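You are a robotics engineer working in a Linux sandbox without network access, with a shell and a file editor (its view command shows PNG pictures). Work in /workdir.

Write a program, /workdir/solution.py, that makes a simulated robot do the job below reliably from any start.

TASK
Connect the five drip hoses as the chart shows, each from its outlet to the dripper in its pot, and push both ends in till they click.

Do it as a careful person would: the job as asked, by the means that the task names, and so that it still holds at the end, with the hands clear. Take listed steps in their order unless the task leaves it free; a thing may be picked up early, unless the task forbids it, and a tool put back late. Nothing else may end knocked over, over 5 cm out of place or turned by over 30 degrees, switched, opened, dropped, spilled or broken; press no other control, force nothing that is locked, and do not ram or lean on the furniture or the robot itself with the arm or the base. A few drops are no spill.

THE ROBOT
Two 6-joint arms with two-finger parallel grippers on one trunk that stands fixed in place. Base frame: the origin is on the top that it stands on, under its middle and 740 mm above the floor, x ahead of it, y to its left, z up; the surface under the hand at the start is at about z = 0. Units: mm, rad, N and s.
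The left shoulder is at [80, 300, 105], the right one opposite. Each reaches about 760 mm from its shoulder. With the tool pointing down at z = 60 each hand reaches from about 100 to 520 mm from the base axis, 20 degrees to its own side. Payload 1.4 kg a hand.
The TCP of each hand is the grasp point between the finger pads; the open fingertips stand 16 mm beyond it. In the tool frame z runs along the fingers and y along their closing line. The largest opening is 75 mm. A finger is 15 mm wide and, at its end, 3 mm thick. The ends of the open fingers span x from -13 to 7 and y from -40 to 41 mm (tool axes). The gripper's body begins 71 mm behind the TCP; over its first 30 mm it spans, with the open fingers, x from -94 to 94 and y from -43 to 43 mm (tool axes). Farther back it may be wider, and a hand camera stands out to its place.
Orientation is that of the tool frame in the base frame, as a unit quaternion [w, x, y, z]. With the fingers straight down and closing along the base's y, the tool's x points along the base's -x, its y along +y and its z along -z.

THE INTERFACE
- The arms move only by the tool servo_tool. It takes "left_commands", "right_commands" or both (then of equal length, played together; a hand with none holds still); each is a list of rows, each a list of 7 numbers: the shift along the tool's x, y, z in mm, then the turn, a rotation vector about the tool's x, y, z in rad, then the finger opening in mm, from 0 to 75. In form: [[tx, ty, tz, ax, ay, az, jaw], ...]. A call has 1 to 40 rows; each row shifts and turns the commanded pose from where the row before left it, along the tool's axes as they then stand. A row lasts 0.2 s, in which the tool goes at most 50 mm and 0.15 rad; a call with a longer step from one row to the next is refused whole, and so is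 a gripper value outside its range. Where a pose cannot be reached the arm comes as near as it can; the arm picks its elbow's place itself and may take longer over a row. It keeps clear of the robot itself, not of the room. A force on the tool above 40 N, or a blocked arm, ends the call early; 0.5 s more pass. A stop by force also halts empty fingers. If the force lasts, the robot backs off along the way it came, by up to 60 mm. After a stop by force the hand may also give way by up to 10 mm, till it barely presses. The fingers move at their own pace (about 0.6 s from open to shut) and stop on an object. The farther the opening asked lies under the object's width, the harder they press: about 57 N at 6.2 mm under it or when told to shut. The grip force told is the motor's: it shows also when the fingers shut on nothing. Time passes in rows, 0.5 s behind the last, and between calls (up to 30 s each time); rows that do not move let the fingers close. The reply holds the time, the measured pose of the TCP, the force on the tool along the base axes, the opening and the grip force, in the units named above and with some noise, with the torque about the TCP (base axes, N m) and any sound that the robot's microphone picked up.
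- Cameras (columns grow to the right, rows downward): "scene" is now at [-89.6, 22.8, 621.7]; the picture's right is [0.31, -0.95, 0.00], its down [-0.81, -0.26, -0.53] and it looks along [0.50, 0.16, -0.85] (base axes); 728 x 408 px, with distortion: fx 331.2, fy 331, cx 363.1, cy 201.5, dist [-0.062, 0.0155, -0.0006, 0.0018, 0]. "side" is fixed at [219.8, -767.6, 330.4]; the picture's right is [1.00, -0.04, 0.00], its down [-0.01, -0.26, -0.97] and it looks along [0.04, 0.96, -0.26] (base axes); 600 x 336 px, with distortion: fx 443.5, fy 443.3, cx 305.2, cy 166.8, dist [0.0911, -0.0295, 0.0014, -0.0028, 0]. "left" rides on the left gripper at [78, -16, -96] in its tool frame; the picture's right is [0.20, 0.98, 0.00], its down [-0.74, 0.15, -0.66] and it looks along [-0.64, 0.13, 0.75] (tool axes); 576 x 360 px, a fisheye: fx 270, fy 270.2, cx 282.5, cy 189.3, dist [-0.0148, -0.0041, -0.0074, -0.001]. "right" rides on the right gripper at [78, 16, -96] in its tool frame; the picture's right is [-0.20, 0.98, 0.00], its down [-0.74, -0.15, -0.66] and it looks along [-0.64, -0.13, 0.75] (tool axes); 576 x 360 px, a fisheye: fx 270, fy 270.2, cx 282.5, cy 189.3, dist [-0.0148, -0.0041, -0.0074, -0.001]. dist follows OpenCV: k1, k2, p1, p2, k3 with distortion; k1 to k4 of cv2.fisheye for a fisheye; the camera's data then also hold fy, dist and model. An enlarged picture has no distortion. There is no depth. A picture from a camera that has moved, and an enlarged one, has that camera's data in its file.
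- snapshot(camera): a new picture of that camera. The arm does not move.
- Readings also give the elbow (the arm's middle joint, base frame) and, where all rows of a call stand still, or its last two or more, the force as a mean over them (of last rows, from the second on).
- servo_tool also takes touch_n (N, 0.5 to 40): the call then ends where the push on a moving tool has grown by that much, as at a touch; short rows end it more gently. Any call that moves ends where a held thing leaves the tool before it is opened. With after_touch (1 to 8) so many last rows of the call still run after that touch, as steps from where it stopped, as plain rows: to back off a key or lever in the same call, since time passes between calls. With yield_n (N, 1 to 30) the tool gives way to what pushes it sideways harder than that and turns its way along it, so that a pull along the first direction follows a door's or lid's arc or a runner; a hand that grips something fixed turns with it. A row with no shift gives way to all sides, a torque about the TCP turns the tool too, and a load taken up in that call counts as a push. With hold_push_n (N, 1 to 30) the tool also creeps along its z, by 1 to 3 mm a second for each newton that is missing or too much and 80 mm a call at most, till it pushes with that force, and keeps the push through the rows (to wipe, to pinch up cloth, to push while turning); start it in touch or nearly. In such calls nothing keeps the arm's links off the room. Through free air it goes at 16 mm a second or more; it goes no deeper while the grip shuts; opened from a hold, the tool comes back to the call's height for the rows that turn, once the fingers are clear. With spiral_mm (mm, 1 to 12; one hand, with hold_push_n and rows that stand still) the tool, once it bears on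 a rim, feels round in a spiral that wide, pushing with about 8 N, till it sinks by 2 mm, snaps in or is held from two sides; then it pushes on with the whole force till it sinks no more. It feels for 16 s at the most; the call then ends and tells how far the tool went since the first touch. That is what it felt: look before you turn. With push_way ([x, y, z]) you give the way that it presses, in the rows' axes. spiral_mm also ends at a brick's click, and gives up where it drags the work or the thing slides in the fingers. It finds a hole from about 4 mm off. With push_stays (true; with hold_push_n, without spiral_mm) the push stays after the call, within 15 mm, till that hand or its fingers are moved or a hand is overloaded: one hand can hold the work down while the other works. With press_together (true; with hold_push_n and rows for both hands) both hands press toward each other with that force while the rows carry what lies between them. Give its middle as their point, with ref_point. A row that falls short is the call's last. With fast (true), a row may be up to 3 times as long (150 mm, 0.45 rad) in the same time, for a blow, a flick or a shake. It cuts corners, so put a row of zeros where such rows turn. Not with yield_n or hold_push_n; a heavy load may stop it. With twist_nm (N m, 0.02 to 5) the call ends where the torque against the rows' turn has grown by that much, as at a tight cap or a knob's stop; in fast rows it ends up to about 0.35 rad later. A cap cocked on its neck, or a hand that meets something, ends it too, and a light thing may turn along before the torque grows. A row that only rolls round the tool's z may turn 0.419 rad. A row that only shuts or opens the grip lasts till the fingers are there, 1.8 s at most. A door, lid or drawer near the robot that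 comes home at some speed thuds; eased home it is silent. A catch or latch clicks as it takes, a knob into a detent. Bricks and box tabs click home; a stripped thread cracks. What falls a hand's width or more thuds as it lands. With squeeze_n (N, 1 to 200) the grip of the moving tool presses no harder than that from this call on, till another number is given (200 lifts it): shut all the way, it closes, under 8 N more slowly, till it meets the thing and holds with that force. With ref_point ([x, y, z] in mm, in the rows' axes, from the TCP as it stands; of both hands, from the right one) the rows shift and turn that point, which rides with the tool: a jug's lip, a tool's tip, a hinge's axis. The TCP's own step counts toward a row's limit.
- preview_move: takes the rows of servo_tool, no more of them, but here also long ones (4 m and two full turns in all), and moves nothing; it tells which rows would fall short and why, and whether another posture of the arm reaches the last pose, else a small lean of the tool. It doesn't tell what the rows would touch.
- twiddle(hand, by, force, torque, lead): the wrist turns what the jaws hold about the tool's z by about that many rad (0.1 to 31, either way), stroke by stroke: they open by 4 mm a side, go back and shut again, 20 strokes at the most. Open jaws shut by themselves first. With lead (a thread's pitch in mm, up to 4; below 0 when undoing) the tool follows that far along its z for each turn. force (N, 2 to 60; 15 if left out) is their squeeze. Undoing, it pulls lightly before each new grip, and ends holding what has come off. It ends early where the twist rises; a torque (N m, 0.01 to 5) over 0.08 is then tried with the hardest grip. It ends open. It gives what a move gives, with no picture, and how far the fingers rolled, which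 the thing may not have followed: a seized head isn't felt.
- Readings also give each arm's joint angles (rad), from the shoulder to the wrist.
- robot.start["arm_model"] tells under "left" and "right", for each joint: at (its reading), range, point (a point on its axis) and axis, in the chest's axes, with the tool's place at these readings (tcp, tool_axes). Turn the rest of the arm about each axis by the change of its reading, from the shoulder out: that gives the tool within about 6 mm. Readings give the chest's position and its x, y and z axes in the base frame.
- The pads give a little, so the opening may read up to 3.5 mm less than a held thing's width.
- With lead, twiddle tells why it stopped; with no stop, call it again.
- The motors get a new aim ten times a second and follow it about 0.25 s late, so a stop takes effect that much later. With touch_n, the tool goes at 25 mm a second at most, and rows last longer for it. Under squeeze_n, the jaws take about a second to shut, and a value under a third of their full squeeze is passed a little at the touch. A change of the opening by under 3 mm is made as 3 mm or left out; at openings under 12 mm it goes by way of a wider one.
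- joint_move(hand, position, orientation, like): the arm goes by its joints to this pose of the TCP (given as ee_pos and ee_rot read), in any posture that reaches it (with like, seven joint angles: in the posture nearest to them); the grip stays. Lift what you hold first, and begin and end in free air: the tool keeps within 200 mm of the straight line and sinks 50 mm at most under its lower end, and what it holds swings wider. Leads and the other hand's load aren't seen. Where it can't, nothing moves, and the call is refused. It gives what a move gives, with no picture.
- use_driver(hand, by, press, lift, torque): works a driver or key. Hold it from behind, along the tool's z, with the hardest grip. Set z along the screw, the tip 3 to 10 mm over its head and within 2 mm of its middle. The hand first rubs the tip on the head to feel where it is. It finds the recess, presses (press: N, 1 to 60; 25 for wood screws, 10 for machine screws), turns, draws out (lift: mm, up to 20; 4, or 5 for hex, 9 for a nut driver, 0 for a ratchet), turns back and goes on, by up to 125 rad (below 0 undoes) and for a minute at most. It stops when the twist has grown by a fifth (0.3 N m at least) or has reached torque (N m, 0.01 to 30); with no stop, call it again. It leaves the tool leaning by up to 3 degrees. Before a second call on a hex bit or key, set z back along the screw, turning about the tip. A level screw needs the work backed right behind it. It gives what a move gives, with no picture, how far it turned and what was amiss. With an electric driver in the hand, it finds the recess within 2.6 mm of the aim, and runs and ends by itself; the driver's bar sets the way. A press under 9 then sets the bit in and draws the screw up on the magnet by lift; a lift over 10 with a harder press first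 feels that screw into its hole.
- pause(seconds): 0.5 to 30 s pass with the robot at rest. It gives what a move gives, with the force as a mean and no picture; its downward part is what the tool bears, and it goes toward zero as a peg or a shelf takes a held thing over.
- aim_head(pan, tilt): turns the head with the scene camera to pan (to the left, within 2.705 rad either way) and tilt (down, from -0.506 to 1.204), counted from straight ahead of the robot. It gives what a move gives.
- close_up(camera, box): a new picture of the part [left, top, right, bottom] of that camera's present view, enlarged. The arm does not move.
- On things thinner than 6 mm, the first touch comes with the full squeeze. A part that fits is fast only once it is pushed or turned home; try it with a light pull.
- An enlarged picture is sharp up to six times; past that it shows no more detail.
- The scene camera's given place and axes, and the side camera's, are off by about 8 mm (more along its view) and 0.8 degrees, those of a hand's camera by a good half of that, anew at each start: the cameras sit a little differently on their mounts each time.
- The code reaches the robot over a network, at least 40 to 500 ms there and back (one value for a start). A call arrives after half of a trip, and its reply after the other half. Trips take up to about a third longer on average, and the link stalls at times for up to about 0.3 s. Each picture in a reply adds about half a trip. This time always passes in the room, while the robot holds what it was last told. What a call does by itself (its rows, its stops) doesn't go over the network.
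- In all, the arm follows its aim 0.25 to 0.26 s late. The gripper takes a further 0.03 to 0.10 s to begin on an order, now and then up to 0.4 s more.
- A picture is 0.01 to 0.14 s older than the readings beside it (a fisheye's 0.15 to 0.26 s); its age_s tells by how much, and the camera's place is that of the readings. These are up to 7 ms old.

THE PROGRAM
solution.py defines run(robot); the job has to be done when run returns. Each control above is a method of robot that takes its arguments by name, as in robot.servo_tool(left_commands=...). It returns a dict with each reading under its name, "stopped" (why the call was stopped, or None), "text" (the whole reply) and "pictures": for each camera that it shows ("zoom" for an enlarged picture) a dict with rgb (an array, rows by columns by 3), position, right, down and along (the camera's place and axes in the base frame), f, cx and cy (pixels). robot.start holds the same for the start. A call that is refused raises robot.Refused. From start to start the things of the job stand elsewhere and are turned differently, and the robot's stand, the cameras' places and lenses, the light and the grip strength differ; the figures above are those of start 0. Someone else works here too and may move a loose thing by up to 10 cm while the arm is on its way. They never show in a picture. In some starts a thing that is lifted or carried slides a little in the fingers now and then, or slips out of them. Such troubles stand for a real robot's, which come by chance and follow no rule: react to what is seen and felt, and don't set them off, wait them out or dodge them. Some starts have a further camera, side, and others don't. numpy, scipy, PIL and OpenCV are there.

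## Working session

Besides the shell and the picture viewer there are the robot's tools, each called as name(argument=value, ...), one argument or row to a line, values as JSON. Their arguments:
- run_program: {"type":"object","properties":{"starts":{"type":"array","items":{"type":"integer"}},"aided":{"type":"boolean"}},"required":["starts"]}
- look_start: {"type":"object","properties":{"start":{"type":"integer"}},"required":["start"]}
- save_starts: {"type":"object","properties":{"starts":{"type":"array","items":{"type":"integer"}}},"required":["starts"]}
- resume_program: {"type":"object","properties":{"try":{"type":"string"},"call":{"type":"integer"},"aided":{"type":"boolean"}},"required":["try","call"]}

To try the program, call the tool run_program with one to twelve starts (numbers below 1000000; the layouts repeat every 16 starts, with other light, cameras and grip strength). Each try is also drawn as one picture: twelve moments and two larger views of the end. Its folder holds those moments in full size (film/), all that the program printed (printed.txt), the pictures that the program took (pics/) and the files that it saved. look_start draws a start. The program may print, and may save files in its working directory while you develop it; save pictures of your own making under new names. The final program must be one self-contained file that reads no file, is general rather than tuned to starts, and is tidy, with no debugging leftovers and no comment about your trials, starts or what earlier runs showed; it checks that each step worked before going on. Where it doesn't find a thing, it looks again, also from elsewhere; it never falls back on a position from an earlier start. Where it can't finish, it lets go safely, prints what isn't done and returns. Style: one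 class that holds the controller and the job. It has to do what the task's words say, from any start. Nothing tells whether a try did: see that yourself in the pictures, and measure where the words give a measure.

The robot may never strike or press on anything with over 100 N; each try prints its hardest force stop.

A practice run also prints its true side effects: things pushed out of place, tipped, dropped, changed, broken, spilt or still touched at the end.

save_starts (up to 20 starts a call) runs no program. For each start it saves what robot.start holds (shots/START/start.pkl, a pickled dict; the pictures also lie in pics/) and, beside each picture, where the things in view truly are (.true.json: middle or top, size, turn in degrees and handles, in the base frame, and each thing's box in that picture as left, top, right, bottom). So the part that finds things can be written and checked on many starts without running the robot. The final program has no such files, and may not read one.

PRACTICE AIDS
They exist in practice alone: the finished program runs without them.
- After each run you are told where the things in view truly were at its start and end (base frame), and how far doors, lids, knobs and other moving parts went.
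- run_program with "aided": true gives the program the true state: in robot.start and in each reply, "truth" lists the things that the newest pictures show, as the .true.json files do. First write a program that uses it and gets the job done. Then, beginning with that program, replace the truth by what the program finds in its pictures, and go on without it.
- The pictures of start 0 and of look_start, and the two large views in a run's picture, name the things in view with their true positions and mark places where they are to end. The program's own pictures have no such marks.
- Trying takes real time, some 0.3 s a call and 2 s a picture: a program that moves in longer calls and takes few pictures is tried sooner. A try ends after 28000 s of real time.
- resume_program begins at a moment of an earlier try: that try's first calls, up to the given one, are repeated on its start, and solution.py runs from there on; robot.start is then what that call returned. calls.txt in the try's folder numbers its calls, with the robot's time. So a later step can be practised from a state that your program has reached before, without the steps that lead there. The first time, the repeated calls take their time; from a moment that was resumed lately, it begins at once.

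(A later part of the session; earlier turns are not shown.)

```bash
cd /workdir; cat src/5_motion.py
```

```text
# Poses over the table that show the digits and icons: back from and beside the middle outlet,
# height, and the hand's heading and angle in degrees.
CALIBRATION_POSES = [(60, 230, 160, 0, 20), (120, 90, 110, 20, 50), (60, -70, 110, 10, 50),
                     (160, -70, 130, -50, 20), (180, -10, 170, -50, 60), (130, 50, 150, -70, 50),
                     (120, 100, 130, -140, -10)]
# Poses from which a hand camera searches its side of the table: x, y and the heading in degrees.
SEARCH_POSES = [(250, 360, 10), (240, 370, -80), (220, 170, -30), (260, 150, -140)]
# The pushes that are tried in turn: the force, and the lean backward and sideways in degrees.
PUSHES = [(16, 1, 0), (28, 2, 0), (30, 4.5, 0), (30, 7, 0), (32, 3, 0), (33, 0, 0), (34, -2.5, 0),
          (35, 0, 3), (35, 3.5, 3), (35, 7, 3), (35, 9.5, 0), (35, 6, -3), (35, 2.5, -3), (35, -1, -3),
          (42, 1.5, 0), (42, 4, 0), (42, -1.5, 0), (42, 7, 0), (48, 3.5, 0), (48, 0.5, 0)]
PARKED = np.array([-0.35, -0.55, 1.25, 1.35, np.pi / 2, 0.0])     # upright, out of the head's view
SQUARE, LEAN, STEEP = 90 * DEG, 62 * DEG, 28 * DEG    # fingers to pin: to move, set in and push it
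GRASP = np.array([0.5, 0.0, 13.5])        # a held connector's middle, in the tool's axes
JAW, WIDE_JAW = 24.0, 44.0                # the openings to go round a connector, and to look past it
HOVER = 42.0                              # how high over a thing the hand takes its last look
TETHER = 310.0                            # how far from its plugged end a hose's free end may be laid
LEAST_LEEWAY = (2, -1, -4, -7, -10)       # the room a hand must have, for ever more daring tries
SIDE_ROOM = 500.0                                                 # the arms stay within this y


def arm_shape(arm, q, jaw):
    """Balls (x, y, z, radius) that stand for the fingers, gripper, camera, wrist and forearm."""
    place, axes, joints, directions = truly(arm, q)
    finger = [(7, 3, 16), (-7, 3, 16), (7, 7, -5), (-23, 7, 0), (-39, 11, -15), (-54, 14, -25),
              (-68, 17, -34), (-84, 19, -39), (-100, 20, -44), (7, 15, -35), (7, 22, -62)]
    hand = [(x, side * (jaw / 2 + y), z, 0) for x, y, z in finger for side in (-1, 1)]
    hand += [(x, y, -75, 0) for x in (-94, -44, 7) for y in (-43, 0, 43)]
    hand = np.array(hand + [(*arm.eye + (7, 0, -12), 18), (40, 0, -120, 8), (-44, 0, -110, 32)], float)
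    hand[:, :3] = place + hand[:, :3] @ axes.T
    wrist = [joints[4] + directions[4] * arm.side * out for out in (0, 45, 90)]
    forearm = np.linspace(joints[3], joints[2], 4)
    return np.vstack([hand, np.column_stack([[*wrist, *forearm], np.full(7, 33.0)])])


def gap_to_bar(balls, first, last, radius):
    """How far the nearest of these balls is from a round bar between two points."""
    points, bar = balls[:, :3] - first, np.subtract(last, first)
    feet = np.outer(np.clip(points @ bar / (bar @ bar), 0, 1), bar)
    return (length(points - feet) - balls[:, 3]).min() - radius


def row_between(first, last, jaw):
    """The row of servo_tool that leads from one pose of the tool to another."""
    (start, axes), (end, turned) = first, last
    return [*((end - start) @ axes).tolist(), *turn_vector(axes.T @ turned).tolist(), jaw]


def new_socket(name, height, pot=None):
    """An outlet or dripper: `taken` while a connector stands in it, `plugged` once that has clicked."""
    return Bag(name=name, height=height, pot=pot, place=None, taken=False, plugged=False, failed=[])


def unplugged(hose):
    return [socket for socket in hose.sockets if not socket.plugged]


def loose(hoses):
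    """The hoses with an end that is in no socket, those with the fewest setbacks first."""
    return sorted((hose for hose in hoses if not any(socket.taken for socket in unplugged(hose))),
                  key=lambda hose: hose.setbacks + len(unplugged(hose)) / 3)


def misses(hose, thing, angle):
    """How often taking the hose at this place, at this angle, has gone wrong."""
    return sum(length(thing.middle - place) < 15 and angle == tried for place, tried in hose.misses)


class DripHoseJob:
    """The controller of both arms, and the job.  A step that fails raises RuntimeError."""

    def __init__(self, robot):
        self.robot = robot
        self.reply = robot.start
        self.head = Bag(name="scene", mount=np.zeros(6))
        self.arms = [self.new_arm("left", 1), self.new_arm("right", -1)]
        self.clicks = 0
        self.white = None
        self.manifold = None
        self.chart_x = None
        self.pots = {}
        self.outlets = [new_socket(f"outlet {number}", OUTLET_HEIGHT) for number in range(1, 6)]
        self.hoses = []
        self.grid = self.maps = None

    def new_arm(self, name, side):
        start = self.robot.start
        model = start["arm_model"][name]
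        arm = Bag(name=name, side=side, base=np.add(model["point"][0], start["chest position"]),
                  limits=np.array(model["range"])[JOINTS], jaw=75.0, parked=False, held=None, way_out=[],
                  shift=np.zeros(3), bias=np.zeros(6), sag=np.zeros(6), mount=np.zeros(6))
        arm.command, arm.view = self.joints(arm), view_of(start["pictures"][name])
        place, axes = self.pose(arm)
        arm.eye, arm.gaze = (arm.view.place - place) @ axes, axes.T @ arm.view.axes
        return arm

    def sockets(self):
        return [socket for hose in self.hoses for socket in hose.sockets]

    # ------------------------------------------------------------------ moving

    def joints(self, arm):
        """The joint angles as the motors read them."""
        axes = Rotation.from_quat(np.roll(self.reply[arm.name + "_ee_rot"], -1)).as_matrix()
        q = inverse(arm, np.array(self.reply[arm.name + "_ee_pos"]), axes)
        return q if np.isfinite(q).all() else np.array(self.reply[arm.name + "_joint angles"])[JOINTS]

    def opening(self, arm):
        return self.reply[arm.name + "_grip_width"]

    def pose(self, arm, q=None):
        """The tool's true place and axes, now or at these readings."""
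        return truly(arm, self.joints(arm) if q is None else q)[:2]

    @staticmethod
    def solve(arm, point, axes, at=np.zeros(3)):
        """The readings at which the tool's point `at` is truly at `point`, with these axes."""
        q = inverse(arm, point - axes @ at - arm.shift, axes)
        return q - joint_error(arm, q) if np.isfinite(q).all() else q

    def command(self, arm, path, jaw=None, pace=1.0, rest=0, may_stop=False):
        """Leads the joints' command through the angles of `path`."""
        if min(joint_room(arm, q) for q in path) < -0.02:
            raise RuntimeError("a pose is out of reach")
        arm.jaw, arm.parked = float(arm.jaw if jaw is None else jaw), False
        rows = []
        for goal in path:
            fine = [forward(arm, q)[:2] for q in np.linspace(arm.command, goal, 5)]
            count = 4 * max(max(length(b - a) / 40, length(turn_vector(p.T @ q)) / 0.125)
                            for (a, p), (b, q) in zip(fine, fine[1:]))
            poses = [forward(arm, q)[:2] for q in np.linspace(arm.command, goal, int(count / pace) + 2)]
            rows += [row_between(*pair, arm.jaw) for pair in zip(poses, poses[1:])]
            arm.command = goal
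        rows += [[0.0] * 6 + [arm.jaw]] * rest
        for first in range(0, len(rows), 40):
            self.reply = self.robot.servo_tool(**{arm.name + "_commands": rows[first:first + 40]})
            heard = str(self.reply.get("heard"))
            self.clicks += "snap" in heard or "click" in heard
            if self.reply["stopped"]:
                arm.command = self.joints(arm)
                if may_stop:
                    return
                raise RuntimeError(f"the {arm.name} arm stopped: {self.reply['stopped']}")

    def check_reach(self, arm, q):
        """Asks the robot whether it would let the arm go from here to the readings q."""
        row = row_between(forward(arm, arm.command)[:2], forward(arm, q)[:2], arm.jaw)
        if "fall short" in self.robot.preview_move(**{arm.name + "_commands": [row]})["text"]:
            raise RuntimeError(f"the {arm.name} arm does not get there")

    def follow(self, arm, path, **how):
        """Moves the joints through `path`, leading each by what its friction makes it lag."""
        if self.strayed(arm, arm.command) > 25:
            self.say('NOTE resync', self.joints(arm) - arm.command, self.strayed(arm, arm.command))  #D
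            self.tie(arm, self.joints(arm))
        before = [self.joints(arm), *path[:-1]]
        self.command(arm, [q + FRICTION * np.tanh((q - last) / 0.005)
                           for q, last in zip(path, before)], **how)

    def glide(self, arm, point, axes=None, at=np.zeros(3), **how):
        """Takes the tool's point `at` straight to `point`, turning evenly to `axes`."""
        place, now = self.pose(arm)
        start = place + now @ at
        twist = np.zeros(3) if axes is None else turn_vector(axes @ now.T)
        count = int(max(length(point - start) / 25, length(twist) / 0.08)) + 1
        self.follow(arm, [self.solve(arm, start + (point - start) * t, turn(twist * t) @ now, at)
                          for t in np.arange(1, count + 1) / count], **how)

    def travel(self, arm, goal, **how):
        """Goes by the joints to `goal`, with the shoulder raised as far as the way needs."""
        start = self.joints(arm)
        if joint_room(arm, goal) < 0:
            raise RuntimeError("a pose is out of reach")

        def room(q):
            return self.room(arm, q, arm.jaw, wide=True)

        needed = min(25.0, room(start) - 3, room(goal) - 3)
        ways = []
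        for lift in (0.0, 0.1, 0.2, 0.3, 0.45, 0.6):
            raised = np.array([0, lift, 0, 0, 0, 0])
            ways.append((min(room(q - raised) for q in np.linspace(start, goal, 14)), lift))
            if ways[-1][0] >= needed:
                break
        raised = np.array([0, max(ways)[1], 0, 0, 0, 0])
        self.follow(arm, [start - raised, goal - raised, goal] if raised.any() else [goal], **how)
        off = length(self.pose(arm)[0] - self.pose(arm, goal)[0])
        self.strays.append(round(off, 1))  #D
        if off > 12:
            self.say('NOTE stray', self.joints(arm) - goal, self.strays[-1])  #D
            self.tie(arm, goal if off < 45 else self.joints(arm))
        if off >= 45:
            raise RuntimeError(f"the {arm.name} arm was held back")

    def strayed(self, arm, q):
        """How far the tool is from where it would be at q, with 0.1 rad counting as 20 mm."""
        (place, axes), (goal, turned) = self.pose(arm), self.pose(arm, q)
        return max(length(goal - place), 200 * length(turn_vector(axes.T @ turned)))

    def tie(self, arm, q):
        """Sets the command outright to q, close by: the rows only ever shift it, so it may stray."""
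        place, axes = forward(arm, q)[:2]
        try:
            self.reply = self.robot.joint_move(
                hand=arm.name, position=place.tolist(), like=np.insert(q, 2, 0).tolist(),
                orientation=np.roll(Rotation.from_matrix(axes).as_quat(), 1).tolist())
            arm.command = q
        except self.robot.Refused:
            arm.command = self.joints(arm)

    def landing(self, arm, q, at, z):
        """Where the tool's point `at` gets to height z by the shoulder alone, and the readings there."""
        q = q.copy()
        for _ in range(3):
            place, axes, joints, directions = truly(arm, q)
            point = place + axes @ at
            q[1] += (z - point[2]) / np.cross(directions[1], point - joints[1])[2]
        return point, q

    def trim(self, arm, at, goal, within=0.6):
        """Turns the wrist till the shoulder alone would land the tool's point `at` on `goal`.

        The big joints stick and slip by several millimetres, so they rest in the meantime.
        """
        for _ in range(6):
            q = self.joints(arm)
            point, landed = self.landing(arm, q, at, goal[2])
            miss = (goal - point)[:2]
            if length(miss) < within:
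                return
            effects = []
            for nudge in np.eye(6)[3:] * 0.01:
                moved, other = self.landing(arm, q + nudge, at, goal[2])
                effects.append([*(moved - point)[:2] * 100, (other - landed)[1] * 3000])
            terms = np.vstack([np.transpose(effects), np.diag([10.0, 10.0, 12.0])])
            change = np.r_[0, 0, 0, np.linalg.lstsq(terms, np.r_[miss, np.zeros(4)], rcond=None)[0]]
            way = np.sign(change) * (abs(change) > 0.0012)
            lead = way * np.maximum(way * (arm.command - q), 0.8 * FRICTION)
            self.command(arm, [np.where(way != 0, q + lead + 0.8 * change, arm.command)])

    def lower(self, arm, at, z):
        """Lets the tool's point `at` down to height z by the shoulder alone."""
        q = self.joints(arm)
        self.command(arm, [q])
        self.command(arm, [self.landing(arm, q, at, z)[1] + FRICTION * np.eye(6)[1]], pace=0.15)

    def press(self, arm, q, at, forces):
        """Applies these forces in turn with the tool's point `at`, which rests at the readings q."""
        path = [q + joint_load(arm, q, force, at) / STIFFNESS for force in forces]
        self.command(arm, path, pace=0.6, may_stop=True)

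    def relax(self, arm):
        """Takes all push off the joints."""
        self.command(arm, [self.joints(arm)], pace=0.6)

    def grip(self, arm, jaw):
        """Opens or shuts the fingers where they are, and gives their opening."""
        self.command(arm, [arm.command], jaw=jaw, rest=2 if jaw else 4)
        return self.opening(arm)

    def back_off(self, arm):
        """Takes the hand out of the work along its way out, as far as the joints allow."""
        place, axes = self.pose(arm)
        corners, arm.way_out = [np.zeros(3), *arm.way_out], []
        path = [self.solve(arm, place + shift, axes) for first, last in zip(corners, corners[1:])
                for shift in np.linspace(first, last, 4)[1:]]
        path = list(itertools.takewhile(lambda q: joint_room(arm, q) > 0, path))
        if path:
            self.follow(arm, path, pace=0.6)

    def park(self, arm):
        """Swings the arm out of the head's view."""
        if not arm.parked:
            if not any(self.attempt("Parking", self.travel, arm, PARKED) for _ in range(3)):
                raise RuntimeError(f"the {arm.name} arm cannot be parked")
            self.tie(arm, PARKED)
            arm.parked = True

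    def room(self, arm, q, jaw, wide=False, tips=True, without=None):
        """How far the arm is from the things and from the robot itself, if it can get there."""
        if joint_room(arm, q) < -0.02:
            return -np.inf
        balls = arm_shape(arm, q, jaw)
        return min(self.clearance(balls[0 if tips else 8:], wide, without), self.own_room(arm, q, balls))

    def own_room(self, arm, q, balls):
        """How far the hand, among the arm's balls, is from the robot itself."""
        bars = [(*truly(arm, q)[2][1:3], 43),                                     # the upper arm
                ((0, 0, 0), (-75, 0, 500), 50), ((22, 0, 0), (-40, 0, 107), 66)]  # the trunk
        for x, y, _ in (other.base for other in self.arms):                       # the arms' feet
            bars += [((x, y, 0), (x, y, 109), 62), ((x - 22, y - 71, 69), (x - 22, y + 71, 69), 63)]
        return min(gap_to_bar(balls[:-4], *bar) for bar in bars)

    def clearance(self, balls, wide, without):
        """How far these balls are from the table and what stands on it, `without` one socket's hose.

        With `wide`, the room that plants and plugged hoses take up counts too.
        """
        points, z = balls[:, :3], balls[:, 2]
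        gaps = [z, SIDE_ROOM + 25 - abs(points[:, 1])]
        if self.manifold:
            along, back, _ = ((points - self.manifold.place) @ self.manifold.axes).T
            slope = 0.6 * (z - DIGIT_Z) - 0.8 * (back + DIGIT_AHEAD)
            gaps.append(np.max([abs(along - 10) - 150, abs(back + 8) - 26, z - OUTLET_Z, slope], 0))
        if self.chart_x:
            gaps.append(self.chart_x - points[:, 0])
        for pot in self.pots.values():
            away = length((points - pot.middle) * FLAT)
            gaps.append(np.maximum(away - POT_RADIUS, z - (PLANT_Z if wide else RIM_Z)))
            gaps.append(np.maximum(away - 25, z - DRIPPER_Z))
        radius, height = (55, 75) if wide else (7, 30)
        for socket in self.sockets():
            if socket.taken and socket is not without:
                away = length((points - socket.place) * FLAT)
                gaps.append(np.maximum(away - radius, z - socket.place[2] - height))
        return np.min(gaps - balls[:, 3])

    def bodies(self):
        """The corners of the manifold, of each pot with its plant, and of each standing connector."""
        box = [(along, back, z) for along in (-140, 140) for back, z in
               ((-34, 0), (-32, 4), (-8, OUTLET_Z), (17, OUTLET_Z), (17, 0))]
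        inlet = (148, 3, 20) + (13, 9, 9) * CUBE
        ring = level(np.arange(12) * np.pi / 6)
        pot = np.vstack([ring * 36, ring * (POT_RADIUS + 2) + RIM_Z * UP, ring * 30 + PLANT_Z * UP])
        return [*(self.manifold.place + part @ self.manifold.axes.T for part in (box, inlet)),
                *(pot + other.middle * FLAT for other in self.pots.values()),
                *(socket.place + 15 * UP + (10, 10, 25) * CUBE for socket in self.sockets() if socket.taken)]

    # ------------------------------------------------------------------ looking

    def take(self, camera, box=None):
        """A picture, or a close-up of a box in it, and the arm's readings for it."""
        q = None if camera is self.head else self.joints(camera)
        if box:
            return view_of(self.robot.close_up(camera=camera.name, box=box)["pictures"]["zoom"]), q
        camera.view = view_of(self.robot.snapshot(camera=camera.name)["pictures"][camera.name])
        return camera.view, q

    def box_round(self, camera, points):
        """The box of the camera's picture that holds all these points."""
        q = None if camera is self.head else self.joints(camera)
        pixels = project(self.corrected(camera, camera.view, q), points)
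        size = np.array(camera.view.rgb.shape[1::-1])
        span = np.clip(np.ptp(pixels, axis=0), 40, size)
        corner = np.clip((pixels.min(0) + pixels.max(0) - span) / 2, 0, size - span)
        return [int(n) for n in (*corner, *corner + span)]

    def corrected(self, camera, view, q):
        """The view from where the camera truly is."""
        place, axes = view.place, view.axes
        if q is not None:
            tool, frame = self.pose(camera, q)
            place, axes = tool + frame @ camera.eye, frame @ camera.gaze
        return placed(view, place + axes @ camera.mount[:3], axes @ turn(camera.mount[3:]))

    def look(self, camera, points=None):
        """A picture from where the camera truly is; with `points`, a close-up of them."""
        box = None if points is None else self.box_round(camera, points)
        return self.corrected(camera, *self.take(camera, box))

    def aim_head(self, pan=0.0, tilt=0.88):
        self.reply = self.robot.aim_head(pan=pan, tilt=tilt)
        return self.take(self.head)[0]

    # ------------------------------------------------------------------ getting to know the scene

    def survey(self):
        """Reads the chart, calibrates arms and cameras, and finds the sockets."""
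        for arm in self.arms:
            self.command(arm, [arm.command - [0, 0.3, 0, 0, 0, 0]], pace=0.6)
            self.park(arm)
        for pan, tilt in ((0.0, 0.88), (0.0, 0.7), (0.2, 0.8), (-0.2, 0.8)):
            whole = self.aim_head(pan, tilt)
            corners = [(x, y, DIGIT_Z) for x in (290, 490) for y in (-250, 250)]
            front = self.take(self.head, self.box_round(self.head, corners))[0]
            digits = digit_row(front)
            if digits is None:
                continue
            corners = digits[2] + [(x, y, z) for x, z in ((180, 90), (280, 320)) for y in (-240, 170)]
            back = self.take(self.head, self.box_round(self.head, corners))[0]
            chart = read_chart(back)
            if chart:
                break
        else:
            raise RuntimeError("the manifold or the chart was not found")
        self.white = white_of(whole.rgb)
        self.place_manifold(digits)
        self.calibrate(digits, front, back)
        self.aim_head()
        self.find_pots(list(POT_HUES))
        for outlet, (colour, pot) in zip(self.outlets, chart):
            self.hoses.append(Bag(colour=colour, sockets=[outlet, self.pots[pot].dripper],
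                                  ends=[], cover=0, snag=self.manifold.place, misses=[], setbacks=0, draws=0))

    def place_manifold(self, digits):
        """Places the manifold and its outlets by its five digits."""
        along = unit((digits[4] - digits[0]) * FLAT)
        back = np.cross(UP, along)
        self.manifold = Bag(place=digits.mean(0) * FLAT + DIGIT_AHEAD * back,
                            axes=np.column_stack([along, back, UP]))
        for i, outlet in enumerate(self.outlets):
            outlet.place = self.manifold.place + PITCH * (i - 2) * along + OUTLET_Z * UP

    def find_manifold(self):
        """Looks with the head whether the manifold has been moved, as far as its digits show."""
        for reach in ((110, 220, 0), (230, 380, 0)):
            digits = digit_row(self.look(self.head, self.manifold.place + reach * CUBE))
            if digits is not None:
                break
        self.say('digits', digits is not None and digits.mean(0) * FLAT + DIGIT_AHEAD * self.manifold.axes[:, 1] - self.manifold.place)  #D
        if digits is not None:
            expected = self.manifold.place + [(PITCH * i, -DIGIT_AHEAD, DIGIT_Z) for i in (-2, 2)] @ self.manifold.axes.T
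            if length(digits[[0, 4]] - expected).max() > 9:
                self.place_manifold(digits)

    def find_pots(self, names):
        """Looks with the head for these pots, first where they last stood, and for their drippers."""
        row = self.manifold.place + (50, 0, RIM_Z)
        views = []
        for name in names:
            seen, near = 0, []
            if name in self.pots:
                near = [self.look(self.head, self.pots[name].middle + (110, 130, 0) * CUBE)]
                rim, seen = find_pot(near, self.white, name, self.pots[name].middle, 110)
            if seen < 0.45:
                near = views = views or [self.look(self.head, row + (0, y, 0) + (130, 190, 0) * CUBE)
                                         for y in (-270, 0, 270)]
                rim, seen = find_pot(views, self.white, name, row, (230, 500))
            if seen < 0.25:
                raise RuntimeError(f"the {name} pot was not found")
            guess = rim * FLAT + DRIPPER_Z * UP
            ring, score = max((find_ring(view, guess, 24) for view in near), key=lambda found: found[1])
            pot = self.pots.setdefault(name, Bag(dripper=new_socket(f"the {name} pot", DRIPPER_HEIGHT, name)))
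            pot.middle, pot.dripper.place = rim, ring if score > 0.5 else guess

    def calibrate(self, digits, *head_views):
        """Shows the digits and icons to each hand camera from several poses, and its fingertips."""
        shots = [(self.head, view, None) for view in head_views]
        fingers = []
        for arm in self.arms:
            fingers.append(self.sight_fingers(arm))
            for back, aside, height, heading, angle in CALIBRATION_POSES:
                q = inverse(arm, self.manifold.place + (-back, arm.side * aside, height),
                            plugging(arm.side * heading * DEG, angle * DEG))
                if joint_room(arm, q) > 0.05:
                    self.travel(arm, q, jaw=0, rest=1)
                    shots.append((arm, *self.take(arm)))
            self.park(arm)
        self.adjust(digits, shots, fingers)

    def sight_fingers(self, arm):
        """The tips of the open fingers in a close-up, cleared of what lies behind them."""
        box, pictures = None, []
        for heading in arm.side * DEG * np.array([15.0, -40.0, -70.0]):
            place = arm.base * FLAT + 200 * level(heading) + 110 * UP
            self.travel(arm, inverse(arm, place, plugging(heading, 5 * DEG)), jaw=75, rest=1)
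            tip = FINGER_TIP + (0, self.opening(arm) / 2, 0)
            tips = np.array([tip, tip * (1, -1, 1)])
            place, axes = self.pose(arm)
            box = box or self.box_round(arm, place + (tips * (1, 1.7, 1)) @ axes.T)
            view, q = self.take(arm, box)
            pictures.append(view.rgb)
        view.rgb = np.max(pictures, 0)
        expected, behind = (project(self.corrected(arm, view, q), place + (tips - back) @ axes.T)
                            for back in (0, (6, 0, 32)))
        found = finger_tips(view, expected, behind)
        if found is None or length(found - expected).max() > 0.25 * view.focal[0]:
            raise RuntimeError(f"the {arm.name} camera does not show the fingertips")
        return arm, view, q, tips, found

    def adjust(self, digits, shots, fingers):
        """Fits the joints' errors, the cameras' mounts and the landmarks to all the pictures."""
        spots = [(digit_spots(view), icon_spots(view)) for _, view, _ in shots]
        icons = spots[1][1]
        names = sorted(icons, key=lambda name: -icons[name][1])
        marks = Bag(row=np.array([*digits.mean(0)[:2], azimuth_of(digits[4] - digits[0])]), slip=np.zeros((5, 3)),
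                    icons=np.array([on_level(shots[1][1], icons[name], 135 + 40 * i)
                                    for i, name in enumerate(names)]))
        unknowns = [(marks, "row", (20, 20, 0.05)), (marks, "slip", (0.7, 0.3, 0.3)), (marks, "icons", 40),
                    (self.head, "mount", (7, 7, 16, 0.012, 0.012, 0.012))]
        for arm in self.arms:
            unknowns += [(arm, "shift", (7, 4, 4)), (arm, "bias", np.repeat((0.014, 0.04), 3)),
                         (arm, "sag", (0, 0.002, 0.002, 0.005, 0.005, 0)),
                         (arm, "mount", (4, 4, 9, 0.008, 0.008, 0.008))]
        first = [getattr(owner, name).copy() for owner, name, _ in unknowns]
        cuts = np.cumsum([value.size for value in first])

        def landmarks(x):
            for (owner, name, spread), value, part in zip(unknowns, first, np.split(x, cuts)):
                setattr(owner, name, value + part.reshape(value.shape) * spread)
            row = (*marks.row[:2], DIGIT_Z) + np.outer(np.arange(-2, 3) * DIGIT_PITCH, level(marks.row[2]))
            return np.vstack([row + marks.slip[:, [1, 0, 2]], marks.icons])

        def misfit(x):
            points = landmarks(x)
            errors = [project(self.corrected(*shot), points[[i for i, _ in seen]]) - [pixel for _, pixel in seen]
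                      for shot, seen in zip(shots, pairs) if seen]
            for arm, view, q, tips, found in fingers:
                place, axes = self.pose(arm, q)
                errors.append((project(self.corrected(arm, view, q), place + tips @ axes.T) - found) / 2)
            errors = np.concatenate(errors).ravel()
            return np.concatenate([x, errors * (1 + (errors / soft) ** 2) ** -0.3 / 0.6])

        x = np.zeros(cuts[-1])
        for gate, soft in ((None, 8.0), (9.0, 2.0), (4.0, 1.0)):
            row = landmarks(x)[:5]
            pairs = [match_digits(project(self.corrected(*shot), row), found, gate)
                     + [(5 + names.index(name), pixel) for name, pixel in named.items()]
                     for shot, (found, named) in zip(shots, spots)]
            x = least_squares(misfit, x, max_nfev=8, diff_step=None).x
        points = landmarks(x)
        for arm in self.arms:
            if sum(i < 5 for shot, seen in zip(shots, pairs) if shot[0] is arm for i, _ in seen) < 12:
                raise RuntimeError(f"the {arm.name} arm could not be calibrated")
        self.place_manifold(points[:5])
        self.chart_x = points[5:, 0].min() - 15
```

```bash
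cd /workdir; sed -n 1,290p src/6_job.py
```

```text
    def scan(self, closely=False):
        """Maps the table with the head, or also with the hands, and finds the connectors on it."""
        for arm in self.arms:
            self.park(arm)
        self.find_manifold()
        grids = [grid_round(np.array([270, 245.5 * side, BODY_RADIUS]), (230, 245), 1.0)
                 for side in (-1, 1)]
        views = [self.look(self.head, [(x, side * y, 0) for x in (40, 480) for y in (-20, 470)])
                 for side in (-1, 1)]
        halves = [tint_maps(view, grid, self.bodies()) for view, grid in zip(views, grids)]
        self.grid = np.hstack(grids)
        self.maps = {name: np.hstack([half[name] for half in halves]) for name in TINTS}
        layers = [self.maps, *(self.overfly() if closely else ())]
        for hose in self.hoses:
            found = []
            for maps in layers:
                for end in find_ends(maps, self.grid, hose.colour):
                    end.hemmed = clutter(maps, self.grid, end, 22) > 30
                    found.append(end)
            found = distinct(found)
            if sum(end.score > SURE for end in found) > len(unplugged(hose)):
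                self.check_sockets(hose.sockets)
            hose.ends = found[:len(unplugged(hose))]
            is_lying = len(unplugged(hose)) == 2 and hose.ends
            hose.cover = covered(self.maps, self.grid, hose.ends) if is_lying else 0
            if hose.snag is not None:
                hose.snag = self.find_snag(hose)
                self.say('NOTE snag', hose.colour, hose.snag) if hose.snag is not None else 0  #D
            self.say(hose.colour, hose.cover, [(*np.int32(e.middle[:2]).tolist(), round(e.azimuth / DEG), round(float(e.score), 2), int(clutter(self.maps, self.grid, e, 22))) for e in found])  #D

    def find_snag(self, hose):
        """The place from which this hose runs deepest in under the manifold, or None."""
        snags = {}
        for piece in find_pieces(self.maps, self.grid, hose.colour) if len(unplugged(hose)) == 2 else ():
            for point in piece.middle + np.outer((-45, 45), level(piece.azimuth)):
                along, back, _ = (point - self.manifold.place) @ self.manifold.axes
                if abs(along) < 137 and -30 < back < 15:
                    snags[back] = piece.middle
        return snags[max(snags)] if snags else None

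    def overfly(self):
        """Maps of the table as the hand cameras see it from above."""
        for arm in self.arms:
            for x, y, heading in SEARCH_POSES:
                q = inverse(arm, np.array([x, arm.side * y, 120.0]), plugging(arm.side * heading * DEG, 0.1))
                if self.room(arm, q, 75, wide=True) > 10:
                    self.travel(arm, q, jaw=75, rest=1)
                    yield tint_maps(self.look(arm), self.grid, self.bodies())
            self.park(arm)

    def check_sockets(self, sockets):
        """Takes a socket for empty again if the head sees the ring round its hole."""
        for socket in sockets:
            if socket.plugged:
                view = self.look(self.head, socket.place + 50 * CUBE)
                self.say('ring', socket.name, '%.2f' % find_ring(view, socket.place, 8)[1])  #D
                if find_ring(view, socket.place, 8)[1] > 0.7:
                    print(f"The hose has come out of {socket.name}.")
                    socket.plugged = socket.taken = False

    # ------------------------------------------------------------------ choosing the next step

    def leeway(self, arm, middle, azimuth, angle):
        """The mm of room and reach that the hand has to spare to take what lies there at this angle."""
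        spare = np.inf
        for rise, jaw in ((0, JAW), (HOVER, WIDE_JAW)):
            q = self.solve(arm, middle + rise * UP, picking(azimuth, angle), GRASP)
            spare = min(spare, 200 * (joint_room(arm, q) - 0.05), self.room(arm, q, jaw, tips=False))
        return spare

    def best_heading(self, arm, socket):
        """The heading along which this arm best plugs into the socket, or None."""
        others = [other.place for other in self.sockets() if other.taken and other is not socket]
        costs = {}
        for heading in np.arange(-70, 71, 10) * DEG:
            poses = [self.solve(arm, socket.place + (PIN_TIP + gap) * UP, plugging(heading, angle), GRASP)
                     for gap, angle in ((45, LEAN), (-7, LEAN), (-7, STEEP))]
            if min(joint_room(arm, q) for q in poses) < 0.08:
                continue
            room = min(self.room(arm, q, 12, tips=False, without=socket) for q in poses)
            sight = socket.place - np.outer(np.arange(20, 160, 5), level(heading))
            beside = min((length((sight - place) * FLAT).min() for place in others), default=30)
            failures = sum(name == arm.name and abs(heading - tried) < 0.3 for name, tried in socket.failed)
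            if room > 2:
                own = self.own_room(arm, poses[1], arm_shape(arm, poses[1], 12))
                costs[heading] = (abs(heading + arm.side * 0.2) + 0.08 * max(10 - room, 0) + 0.04 * max(55 - own, 0)
                                  + 0.04 * max(22 - beside, 0) + 0.5 * failures)
        return min(costs, key=costs.get, default=None)

    def ways_to(self, sockets):
        """Each arm that can work at one of these sockets, with the socket and a heading."""
        ways = [(arm, socket, self.best_heading(arm, socket)) for socket in sockets for arm in self.arms]
        return [way for way in ways if way[2] is not None]

    @staticmethod
    def is_awkward(hose, end, angle, daring):
        """Whether to leave a connector be for now: it was missed there, or it isn't free."""
        is_bound = (end.hemmed or hose.snag is not None) and hose.draws < 3
        return misses(hose, end, angle) > daring or (is_bound and not daring)

    def next_plug(self, hoses, daring):
        """The best step that plugs an end in as things lie, or None."""
        options = []
        for hose in hoses:
            ways = self.ways_to(unplugged(hose))
            takes = [(None, *way) for way in ways if way[1].taken]
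            takes = takes or [(end, *way) for end in hose.ends for way in ways
                              if self.leeway(way[0], end.middle, end.azimuth, LEAN) > LEAST_LEEWAY[daring]]
            for end, arm, socket, heading in takes:
                if end and self.is_awkward(hose, end, LEAN, daring):
                    continue
                cost = (2 * hose.setbacks + sum(name == arm.name for name, _ in socket.failed)
                        + max(length((socket.place - arm.base) * FLAT) - 420, 0) / 100)
                if end and len(unplugged(hose)) == 2:
                    drag = max((length(other.middle - socket.place) - 340
                                for other in hose.ends if other is not end), default=100)
                    follows = [other for other, _, second, _ in takes
                               if other is not end and second is not socket]
                    cost += (1.5 + 1.5 * bool(socket.pot) + 2 * (not follows) + max(drag, 0) / 200
                             + any(other.hemmed for other in follows) - end.middle[0] / 1000)
                options.append(Bag(cost=cost, hose=hose, arm=arm, act=self.plug, daring=daring,
                                   thing=end, socket=socket, heading=heading))
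        return min(options, key=lambda option: option.cost, default=None)

    def grips(self, thing, daring):
        """Each arm that can take this from straight above and how its hand is turned, the best first."""
        ways = [(self.leeway(arm, thing.middle, thing.azimuth + flip, SQUARE), arm, flip)
                for arm in self.arms for flip in (0, np.pi)]
        ways.sort(key=lambda way: length(thing.middle - way[1].base) / 100 - min(way[0], 15))
        return [(arm, flip) for spare, arm, flip in ways if spare > LEAST_LEEWAY[daring]]

    def free_space(self, hose, places, azimuths):
        """How far from other hoses the ends of this one would lie in these poses."""
        litter = np.max([self.maps[name] for name in CHART_BARS if name != hose.colour], 0)
        free = cv2.distanceTransform(np.uint8(blur(litter, 1.5) < 0.5), cv2.DIST_L2, 5)
        return laid_on(free, *(places - self.grid[0, 0]).T[:2], azimuths, [10, -10, -30], [0] * 3).min(1)

    def spots(self, hose, end):
        """Places and azimuths to lay this connector at, the best first."""
        fixed = [socket.place for socket in hose.sockets if socket.plugged]
        others = [other.middle for other in hose.ends if other is not end]
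        root = (fixed + others + [end.middle - HOSE_LENGTH * level(end.azimuth)])[0] * FLAT
        places = np.repeat(self.grid[70:340:15, 110:-110:15].reshape(-1, 3), 5, 0)
        bends = np.resize([0, -0.4, 0.4, -0.8, 0.8], len(places))
        azimuths, span = azimuth_of((places - root).T) + bends, length(places - root)
        costs = (length(places - end.middle) / 150 + 2 * abs(bends)
                 + 0.2 * np.maximum(32 - self.free_space(hose, places, azimuths), 0)
                 + abs(span - (TETHER - 25 if fixed else HOSE_LENGTH)) / 60)
        usable = [i for i in np.argsort(costs) if span[i] < TETHER or not fixed]
        return [(places[i], azimuths[i]) for i in usable[:500]]

    def next_move(self, hoses, daring):
        """A step that lays a connector where it can be taken for plugging, or None."""
        for hose in loose(hoses):
            arms = {arm.name: arm for arm, _, _ in self.ways_to(unplugged(hose))}.values()
            for end in hose.ends:
                grips = [] if self.is_awkward(hose, end, SQUARE, daring) else self.grips(end, daring)
                for place, azimuth in self.spots(hose, end) if grips else ():
                    if not any(all(self.leeway(arm, place, azimuth + off, LEAN) > 7
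                                   for off in (0, -0.3, 0.3)) for arm in arms):
                        continue
                    for arm, flip in grips:
                        if self.leeway(arm, place, azimuth + flip, SQUARE) > 10:
                            return Bag(hose=hose, arm=arm, act=self.move, daring=daring, thing=end,
                                       flip=flip, place=place, azimuth=azimuth)
        return None

    def handles(self, hose):
        """Pieces to draw this hose by, each turned to the place of what is to come free."""
        pieces = find_pieces(self.maps, self.grid, hose.colour)
        if hose.snag is not None:
            for piece in sorted(pieces, key=lambda piece: abs(length(piece.middle - hose.snag) - 55)):
                piece.azimuth += np.pi * (level(piece.azimuth) @ (hose.snag - piece.middle) < 0)
                yield piece, hose.snag
        elif pieces:
            roots = ([socket.place for socket in hose.sockets if socket.plugged]
                     or [thing.middle for thing in hose.ends or pieces])
            for piece in traced(pieces, roots[hose.draws % len(roots)])[::-1]:
                yield piece, piece.middle + np.clip(HOSE_LENGTH - piece.run, 50, 150) * level(piece.azimuth)

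    def draws(self, hose, daring):
        """The steps that would draw this hose into the open by a piece of it, the best first."""
        fixed = [socket.place for socket in hose.sockets if socket.plugged]
        places = self.grid[90:250:15, 260:-260:15].reshape(-1, 3)
        for piece, stuck in self.handles(hose):
            if (clutter(self.maps, self.grid, piece, 9) > 8 or misses(hose, piece, SQUARE) > daring
                    or any(length(piece.middle - end.middle) < 35 for end in hose.ends)):
                continue
            beyond = length(stuck - piece.middle)
            trailing, drawn = azimuth_of((stuck - places).T), length(places - stuck) - beyond
            if hose.snag is None:
                free = self.free_space(hose, places + beyond * level(trailing), trailing)
                costs = abs(drawn - 120) / 30 + 0.15 * np.maximum(30 - free, 0)
            else:                                      # half along the hose, half toward the robot
                costs = abs(drawn - 90) / 30 + 3 * abs(trailing - azimuth_of(stuck - piece.middle) / 2)
            usable = [i for i in np.argsort(costs) if drawn[i] > 40
                      and all(length(places[i] - place) < piece.run for place in fixed)]
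            for i, (arm, flip) in itertools.product(usable[:60], self.grips(piece, daring)):
                if self.leeway(arm, places[i], trailing[i] + flip, SQUARE) > 10:
                    yield Bag(hose=hose, arm=arm, act=self.move, daring=1, thing=piece,
                              flip=flip, place=places[i], azimuth=trailing[i])

    def next_draw(self, hoses, daring):
        """A step that draws a hose into the open where it is hemmed in or hidden, or None."""
        return next((step for hose in loose(hoses) if hose.snag is None
                     for step in self.draws(hose, daring)), None)

    def next_freeing(self, hoses, daring):
        """A step that gets a hose out from under the manifold, with a hand to lift that, or None."""
        for hose in loose(hoses):
            if hose.snag is not None and hose.draws < 3:
                lifts = self.ways_to(sorted(self.outlets, key=lambda outlet: length(outlet.place - hose.snag)))
                for step in self.draws(hose, daring):
                    for arm, outlet, heading in lifts:
                        apart = arm.side * (outlet.place - [step.thing.middle, step.place])[:, 1]
                        if arm is not step.arm and (apart > (155, 100)).all():
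                            step.act, step.lift = self.free, (arm, outlet, heading)
                            return step
        return None

    # ------------------------------------------------------------------ picking up and laying down

    def take_up(self, step, angle, flip=0.0):
        """Takes the step's lying connector or piece of hose, with the fingers at this angle to it."""
        arm, hose, thing = step.arm, step.hose, step.thing
        finder = find_pieces if thing.width == HOSE_WIDTH else find_ends
        hose.misses.append((thing.middle, angle))
        for _ in range(3):
            axes = picking(thing.azimuth + flip, angle)
            self.travel(arm, self.solve(arm, thing.middle + HOVER * UP, axes, GRASP), jaw=WIDE_JAW, rest=1)
            grid = grid_round(thing.middle, 60, 1.0)
            self.tag = 'pick'  #D
            maps = tint_maps(self.look(arm), grid, self.bodies())
            found = [other for other in finder(maps, grid, hose.colour) if other.score > SURE
                     or (thing.score > SURE and length(other.middle - thing.middle) < 10)]
            if not found:
                raise RuntimeError("it is not where it was seen")
            last, thing = thing, min(found, key=lambda other: length(other.middle - thing.middle))
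            if finder is find_pieces:
                thing.azimuth += np.pi * (np.cos(thing.azimuth - last.azimuth) < 0)
            self.say('seen', thing.middle - last.middle, '%.1f %.2f' % ((thing.azimuth - last.azimuth) / DEG, thing.score), 'clutter', clutter(maps, grid, thing, 22, ()))  #D
            if self.leeway(arm, thing.middle, thing.azimuth + flip, angle) < LEAST_LEEWAY[step.daring] - 4:
                raise RuntimeError("there is no room to take it")
            if length(thing.middle - last.middle) < 10 and np.cos(thing.azimuth - last.azimuth) > 0.98:
                break
        if not step.daring and clutter(maps, grid, thing, 22, halo=()) > 30:
            raise RuntimeError("something lies against it")
        axes = picking(thing.azimuth + flip, angle)
        self.check_reach(arm, self.solve(arm, thing.middle - 4 * UP, axes, GRASP))
        arm.way_out = [50 * UP]
        self.glide(arm, thing.middle + 14 * UP, axes, GRASP, jaw=JAW, pace=0.5, rest=1)
        self.trim(arm, GRASP, thing.middle, 1.2)
        self.lower(arm, GRASP, 1.0 if angle == LEAN else -2.5)
        self.note(arm, 'down', thing.middle)  #D
        width = self.grip(arm, 0)
        self.note(arm, 'shut', thing.middle)  #D
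        least = 0.8 if finder is find_pieces else thing.width - 2.5                 # a hose squashes
        if not least < width < thing.width + (0.6 if angle == LEAN else 2.5):
            raise RuntimeError("it was not taken cleanly")
        arm.held = Bag(place=thing.middle, axes=axes, width=width)
        self.back_off(arm)
        self.check_grip(arm)
        hose.misses.pop()

    def check_grip(self, arm):
        if self.opening(arm) < arm.held.width / 2:
            arm.held = None
            raise RuntimeError(f"it slipped out of the {arm.name} hand")

    def lay_down(self, arm, place, axes, approach=np.zeros(3)):
        """Lays what the hand holds on the table, coming from `approach` off the place."""
        self.travel(arm, self.solve(arm, place + approach + 35 * UP, axes, GRASP), pace=0.7)
        arm.way_out = [60 * UP]
        self.glide(arm, place + 12 * UP, axes, GRASP, pace=0.6)
        self.lower(arm, GRASP, BODY_RADIUS - 1)
        arm.held = None
        self.grip(arm, JAW)

    def move(self, step):
        """Lays a connector or piece elsewhere, the last stretch so that what trails lies straight."""
        arm, azimuth, is_piece = step.arm, step.azimuth + step.flip, step.thing.width == HOSE_WIDTH
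        step.hose.setbacks += 0.3
        step.hose.draws += is_piece
        self.take_up(step, SQUARE, step.flip)
        approach = level(step.azimuth) * (40 if is_piece else -50)
        if self.leeway(arm, step.place + approach, azimuth, SQUARE) < 2:
            approach = np.zeros(3)
        self.lay_down(arm, step.place, picking(azimuth, SQUARE), approach)

    def free(self, step):
```

```bash
cd /workdir; sed -n 290,560p src/6_job.py
```

```text
    def free(self, step):
        """Draws a hose out from under the manifold while the other hand lifts that by an outlet."""
        arm, outlet, heading = step.lift
        self.come_to(arm, outlet, heading)
        hold = outlet.place - 6 * UP
        self.glide(arm, hold + 16 * UP, plugging(heading, STEEP), GRASP, pace=0.6, rest=1)
        arm.way_out = [40 * UP, 80 * UP - 80 * level(heading)]
        self.trim(arm, GRASP, hold, 1.2)
        self.lower(arm, GRASP, hold[2])
        self.note(arm, 'hold', hold)  #D
        if self.grip(arm, 0) < SOCKET_RADIUS:
            raise RuntimeError(f"{outlet.name} was missed")
        resting, (place, axes) = self.joints(arm), self.pose(arm)
        try:
            for force in np.arange(6, 27, 2):
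                self.press(arm, self.solve(arm, place + 18 * UP, axes), GRASP, [force * UP])
                self.note(arm, 'lifting %d' % force, place + axes @ GRASP)  #D
                if self.pose(arm)[0][2] > place[2] + 14:
                    break
            if self.pose(arm)[0][2] < place[2] + 10 or self.opening(arm) < SOCKET_RADIUS:
                raise RuntimeError("the manifold could not be lifted")
            self.tag = 'lift'; self.look(self.head, hold + (120, 250, 0) * CUBE)  #D
            self.move(step)
            self.note(arm, 'drawn', place + axes @ GRASP); self.tag = 'lift'; self.look(self.head, hold + (120, 250, 0) * CUBE)  #D
        finally:
            self.press(arm, resting, GRASP, np.outer(np.linspace(force, 0, 8), UP))
            self.note(arm, 'set down', place + axes @ GRASP)  #D

    # ------------------------------------------------------------------ plugging in

    def sight_pin(self, arm, view):
        """Finds the held pin anew in a close-up, and tells whether it showed.

        Distances along the view come from sizes and are less sure, so they are averaged.
        """
        self.check_grip(arm)
        held, (place, axes) = arm.held, self.pose(arm)
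        tip, pin = place + axes @ held.tip, axes @ held.pin
        for slid in (0, 7, -6):
            across, along, way, score = fit_pin(view, tip + slid * pin, pin)
            self.say('pin', slid, across @ axes, along @ axes, '%.2f' % score)  #D
            if score > (0.42 if slid else 0.33):
                anew = slid or not held.seen or length(across) > 0.8
                held.tip = held.tip + (slid * pin + across + along * (1 if anew else 0.3)) @ axes
                held.pin, held.seen = way @ axes, True
                return True
        return False

    def sight_socket(self, view, socket, first):
        """Corrects the socket's place by this close-up, and tells whether it showed."""
        if first:
            place, score = find_socket(view, socket.place, socket.height)
        else:
            across, along, score = fit_socket(view, socket.place, socket.height)
            place = socket.place + across + 0.6 * along
        self.say('socket', place - socket.place, '%.2f' % score)  #D
        if score > 0.3:
            socket.place = place
        return score > 0.3

    def sight(self, arm, socket, first=False):
        """Finds the held pin and the socket under it anew, and tells whether the socket showed."""
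        place, axes = self.pose(arm)
        view = self.look(arm, np.vstack([place + axes @ (arm.held.tip - 4 * arm.held.pin) + 14 * CUBE,
                                         socket.place - 7 * UP + (20 if first else 14) * CUBE]))
        self.sight_pin(arm, view)
        return self.sight_socket(view, socket, first)

    def bring(self, arm, socket, heading):
        """Brings the held pin upright over the socket, and finds them both there."""
        held, axes, ahead = arm.held, plugging(heading, LEAN), level(heading)
        held.pin, held.seen = np.array([np.sin(LEAN), 0, np.cos(LEAN)]), False
        held.tip = GRASP + PIN_TIP * held.pin
        place, now = self.pose(arm)
        self.tag = 'hand'  #D
        if not self.sight_pin(arm, self.look(arm, place + now @ held.tip + 17 * CUBE)):
            raise RuntimeError("its pin is not to be seen in the fingers")
        self.tag = 'set'  #D
        self.travel(arm, self.solve(arm, socket.place + 70 * UP - 60 * ahead, axes, held.tip))
        self.check_grip(arm)
        arm.way_out = [25 * UP, 140 * UP - 30 * ahead, 140 * UP - 110 * ahead]     # clear of the plants
        for height, aside in ((40, 0), (28, 14), (28, -14)):
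            place = socket.place + height * UP + aside * np.cross(UP, ahead)
            self.glide(arm, place, axes, held.tip, pace=0.6, rest=1)
            if self.sight(arm, socket, first=True):
                return
        raise RuntimeError(f"{socket.name} is not to be seen")

    def set_in(self, arm, socket, heading):
        """Sets the held pin into the mouth of the socket, where it stands by itself."""
        held = arm.held
        for beyond in (-0.5, -0.5, -2.0, 1.0, -0.5, -3.5, 2.5, -0.5):
            self.glide(arm, socket.place + 10 * UP, plugging(heading, LEAN), held.tip, pace=0.4, rest=1)
            for _ in range(3):
                self.sight(arm, socket)
                aim = socket.place + beyond * level(heading)
                miss = length(self.landing(arm, self.joints(arm), held.tip, aim[2])[0] - aim)
                self.trim(arm, held.tip, aim)
                if miss < 2.0:
                    break
            self.lower(arm, held.tip, socket.place[2] - 3)
            self.note(arm, 'lowered', socket.place, held.tip)  #D
            depth = self.work_in(arm, socket)
            if 1.2 < depth < 2.5:
                depth = self.work_in(arm, socket)
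            if depth > 1.9:
                socket.taken = True
                return
        raise RuntimeError(f"its pin did not go into {socket.name}")

    def work_in(self, arm, socket):
        """Circles on the socket, first lightly and then pressing; gives how deep the pin has sunk."""
        light = [size * level(i * np.pi / 4) - 3 * UP for i, size in enumerate(np.linspace(0.8, 1.8, 14))]
        firm = [1.5 * level(i * np.pi / 3) - 9 * UP for i in range(6)]
        self.press(arm, self.joints(arm), arm.held.tip, [*light, -6 * UP, *firm, -10 * UP, -10 * UP])
        self.relax(arm)
        place, axes = self.pose(arm)
        self.note(arm, 'worked', socket.place, arm.held.tip)  #D
        return (socket.place - place - axes @ arm.held.tip)[2]

    def come_to(self, arm, socket, heading):
        """Brings the open hand before a connector that stands in its socket."""
        place = socket.place + (PIN_TIP + 28) * UP - 45 * level(heading)
        axes = plugging(heading, STEEP)
        self.travel(arm, self.solve(arm, place + 40 * UP - 60 * level(heading), axes, GRASP), jaw=JAW + 6)
        self.glide(arm, place, axes, GRASP, pace=0.6, rest=1)
        self.tag = 'again'  #D
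        if not self.sight_socket(self.look(arm, socket.place - 5 * UP + 20 * CUBE), socket, True):
            raise RuntimeError(f"{socket.name} is not to be seen")

    def push_home(self, arm, socket, heading):
        """Grips the standing connector more from above, and pushes till it clicks.

        It leans a little as the hose pulls it and only goes home straight, so each push
        holds it at another lean.
        """
        ahead, clicks = level(heading), self.clicks
        self.glide(arm, socket.place + PIN_TIP * UP, plugging(heading, STEEP), GRASP, pace=0.6)
        self.note(arm, 'pivoted', socket.place + PIN_TIP * UP); self.tag = 'pivot'; self.look(arm, socket.place + 24 * CUBE); self.say('tilt', self.true(arm, False))  #D
        if self.grip(arm, 0) < 9:
            socket.taken = False
            raise RuntimeError(f"it did not stay in {socket.name}")
        place, axes = self.pose(arm)
        mouth = place + axes @ GRASP - PIN_TIP * UP
        at = (mouth - place) @ axes
        for force, back, aside in PUSHES:
            leaning = turn((aside * ahead - back * np.cross(UP, ahead)) * DEG) @ axes
            q = self.solve(arm, mouth, leaning, at)
            if joint_room(arm, q) > 0.03:
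                self.press(arm, q, at, [-push * UP for push in (force, force, force, min(force, 18))])
            self.note(arm, 'push %d %g %g %s' % (force, back, aside, self.true(arm, force > 30)), mouth, at)  #D
            if self.clicks > clicks:
                return
            if self.opening(arm) < 9:
                socket.taken = False
                break
        raise RuntimeError(f"it did not click into {socket.name}")

    def plug(self, step):
        """Takes an end and sets it into its socket, unless it stands there, and clicks it in."""
        arm, socket, heading, clicks = step.arm, step.socket, step.heading, self.clicks
        if step.thing:
            self.take_up(step, LEAN)
        socket.failed.append((arm.name, heading))
        if step.thing:
            self.bring(arm, socket, heading)
            self.set_in(arm, socket, heading)
            arm.held = None
            self.grip(arm, JAW + 2)
        else:
            self.come_to(arm, socket, heading)
        arm.way_out = [28 * UP - 45 * level(heading), 70 * UP - 110 * level(heading)]
        if self.clicks == clicks:
            self.push_home(arm, socket, heading)
        socket.plugged = True
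        for hose in self.hoses:
            hose.misses = hose.misses if hose is step.hose else []

    def withdraw(self, arm):
        """Leaves the work: lays back what the hand holds, opens, and backs away."""
        self.relax(arm)
        if arm.held and self.opening(arm) > arm.held.width / 2:
            self.back_off(arm)
            self.lay_down(arm, arm.held.place, arm.held.axes)
        arm.held = None
        self.grip(arm, JAW + 2)
        self.back_off(arm)

    # ------------------------------------------------------------------ the job

    def turns(self):
        """Groups of hoses in the order in which to look for a step, each with how daring it may be.

        A hose that is begun gets finished, and the topmost come next: else they loop round each other.
        """
        left = [hose for hose in self.hoses if unplugged(hose)]
        begun = [hose for hose in left if hose.setbacks < 2 and any(socket.taken for socket in hose.sockets)]
        least = min(hose.cover for hose in left if hose not in begun or len(begun) == len(left))
        topmost = [hose for hose in left if hose in begun or hose.cover <= least + 1]
        return [(begun, 0), (topmost, 0), (topmost, 1), *((left, i) for i in range(len(LEAST_LEEWAY)))]

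    def next_step(self):
        """Looks at the table and chooses what to do; None if nothing more can be done."""
        self.tag = 'table'  #D
        self.scan()
        looked_closely = False
        for hoses, daring in self.turns():
            step = self.next_freeing(hoses, daring) or self.next_plug(hoses, daring)
            if step and step.act == self.plug and step.socket.pot:
                self.find_pots([step.socket.pot])
                step = self.next_plug(hoses, daring)
            step = step or self.next_move(hoses, daring)
            if not (step or looked_closely) and any(len(hose.ends) < len(unplugged(hose)) for hose in hoses):
                self.tag = 'fly'  #D
                self.scan(closely=True)
                looked_closely = True
                step = self.next_plug(hoses, daring) or self.next_move(hoses, daring)
            step = step or self.next_draw(hoses, daring)
            if step:
                return step
        return None

    def attempt(self, what, act, *arguments):
        """Does something that may fail, and tells whether it worked."""
        try:
            act(*arguments)
            return True
        except (RuntimeError, self.robot.Refused) as trouble:
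            print(f"{what}: {trouble}.")
            self.say('FAIL', what, trouble)  #D
            return False

    def connect_all(self):
        for _ in range(40):
            self.dump()  #D
            if all(socket.plugged for socket in self.sockets()):
                for arm in self.arms:
                    self.park(arm)
                self.tag = 'check'  #D
                self.check_sockets(self.sockets())
                if all(socket.plugged for socket in self.sockets()):
                    return
            step = self.next_step()
            if not step:
                return
            self.say('==', step.hose.colour, step.arm.name, *(('PLUG', step.socket.name, step.thing and step.thing.middle, round(step.heading / DEG)) if hasattr(step, 'socket') else ('MOVE', step.thing.middle, step.thing.width, step.place, round(step.azimuth / DEG))))  #D
            if not self.attempt(f"The {step.hose.colour} hose", step.act, step):
                step.hose.setbacks += 1
            for arm in self.arms:
                if not (arm.parked or any(self.attempt("Backing away", self.withdraw, arm) for _ in range(3))):
                    return

    def run(self):
        if self.attempt("Looking round", self.survey):
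            self.attempt("Connecting", self.connect_all)
        for arm in self.arms:
            if not arm.parked:
                self.attempt("Letting go", self.withdraw, arm)
                self.attempt("Parking", self.park, arm)
        self.tag = 'end'; self.look(self.head, self.manifold.place + (60, 0, 70) + (130, 300, 70) * CUBE)  #D
        if not self.hoses:
            print("Not done: no hose is connected.")
        for hose in self.hoses:
            for socket in unplugged(hose):
                print(f"Not done: the {hose.colour} hose is not clicked into {socket.name}.")


def run(robot):
    DripHoseJob(robot).run()
```

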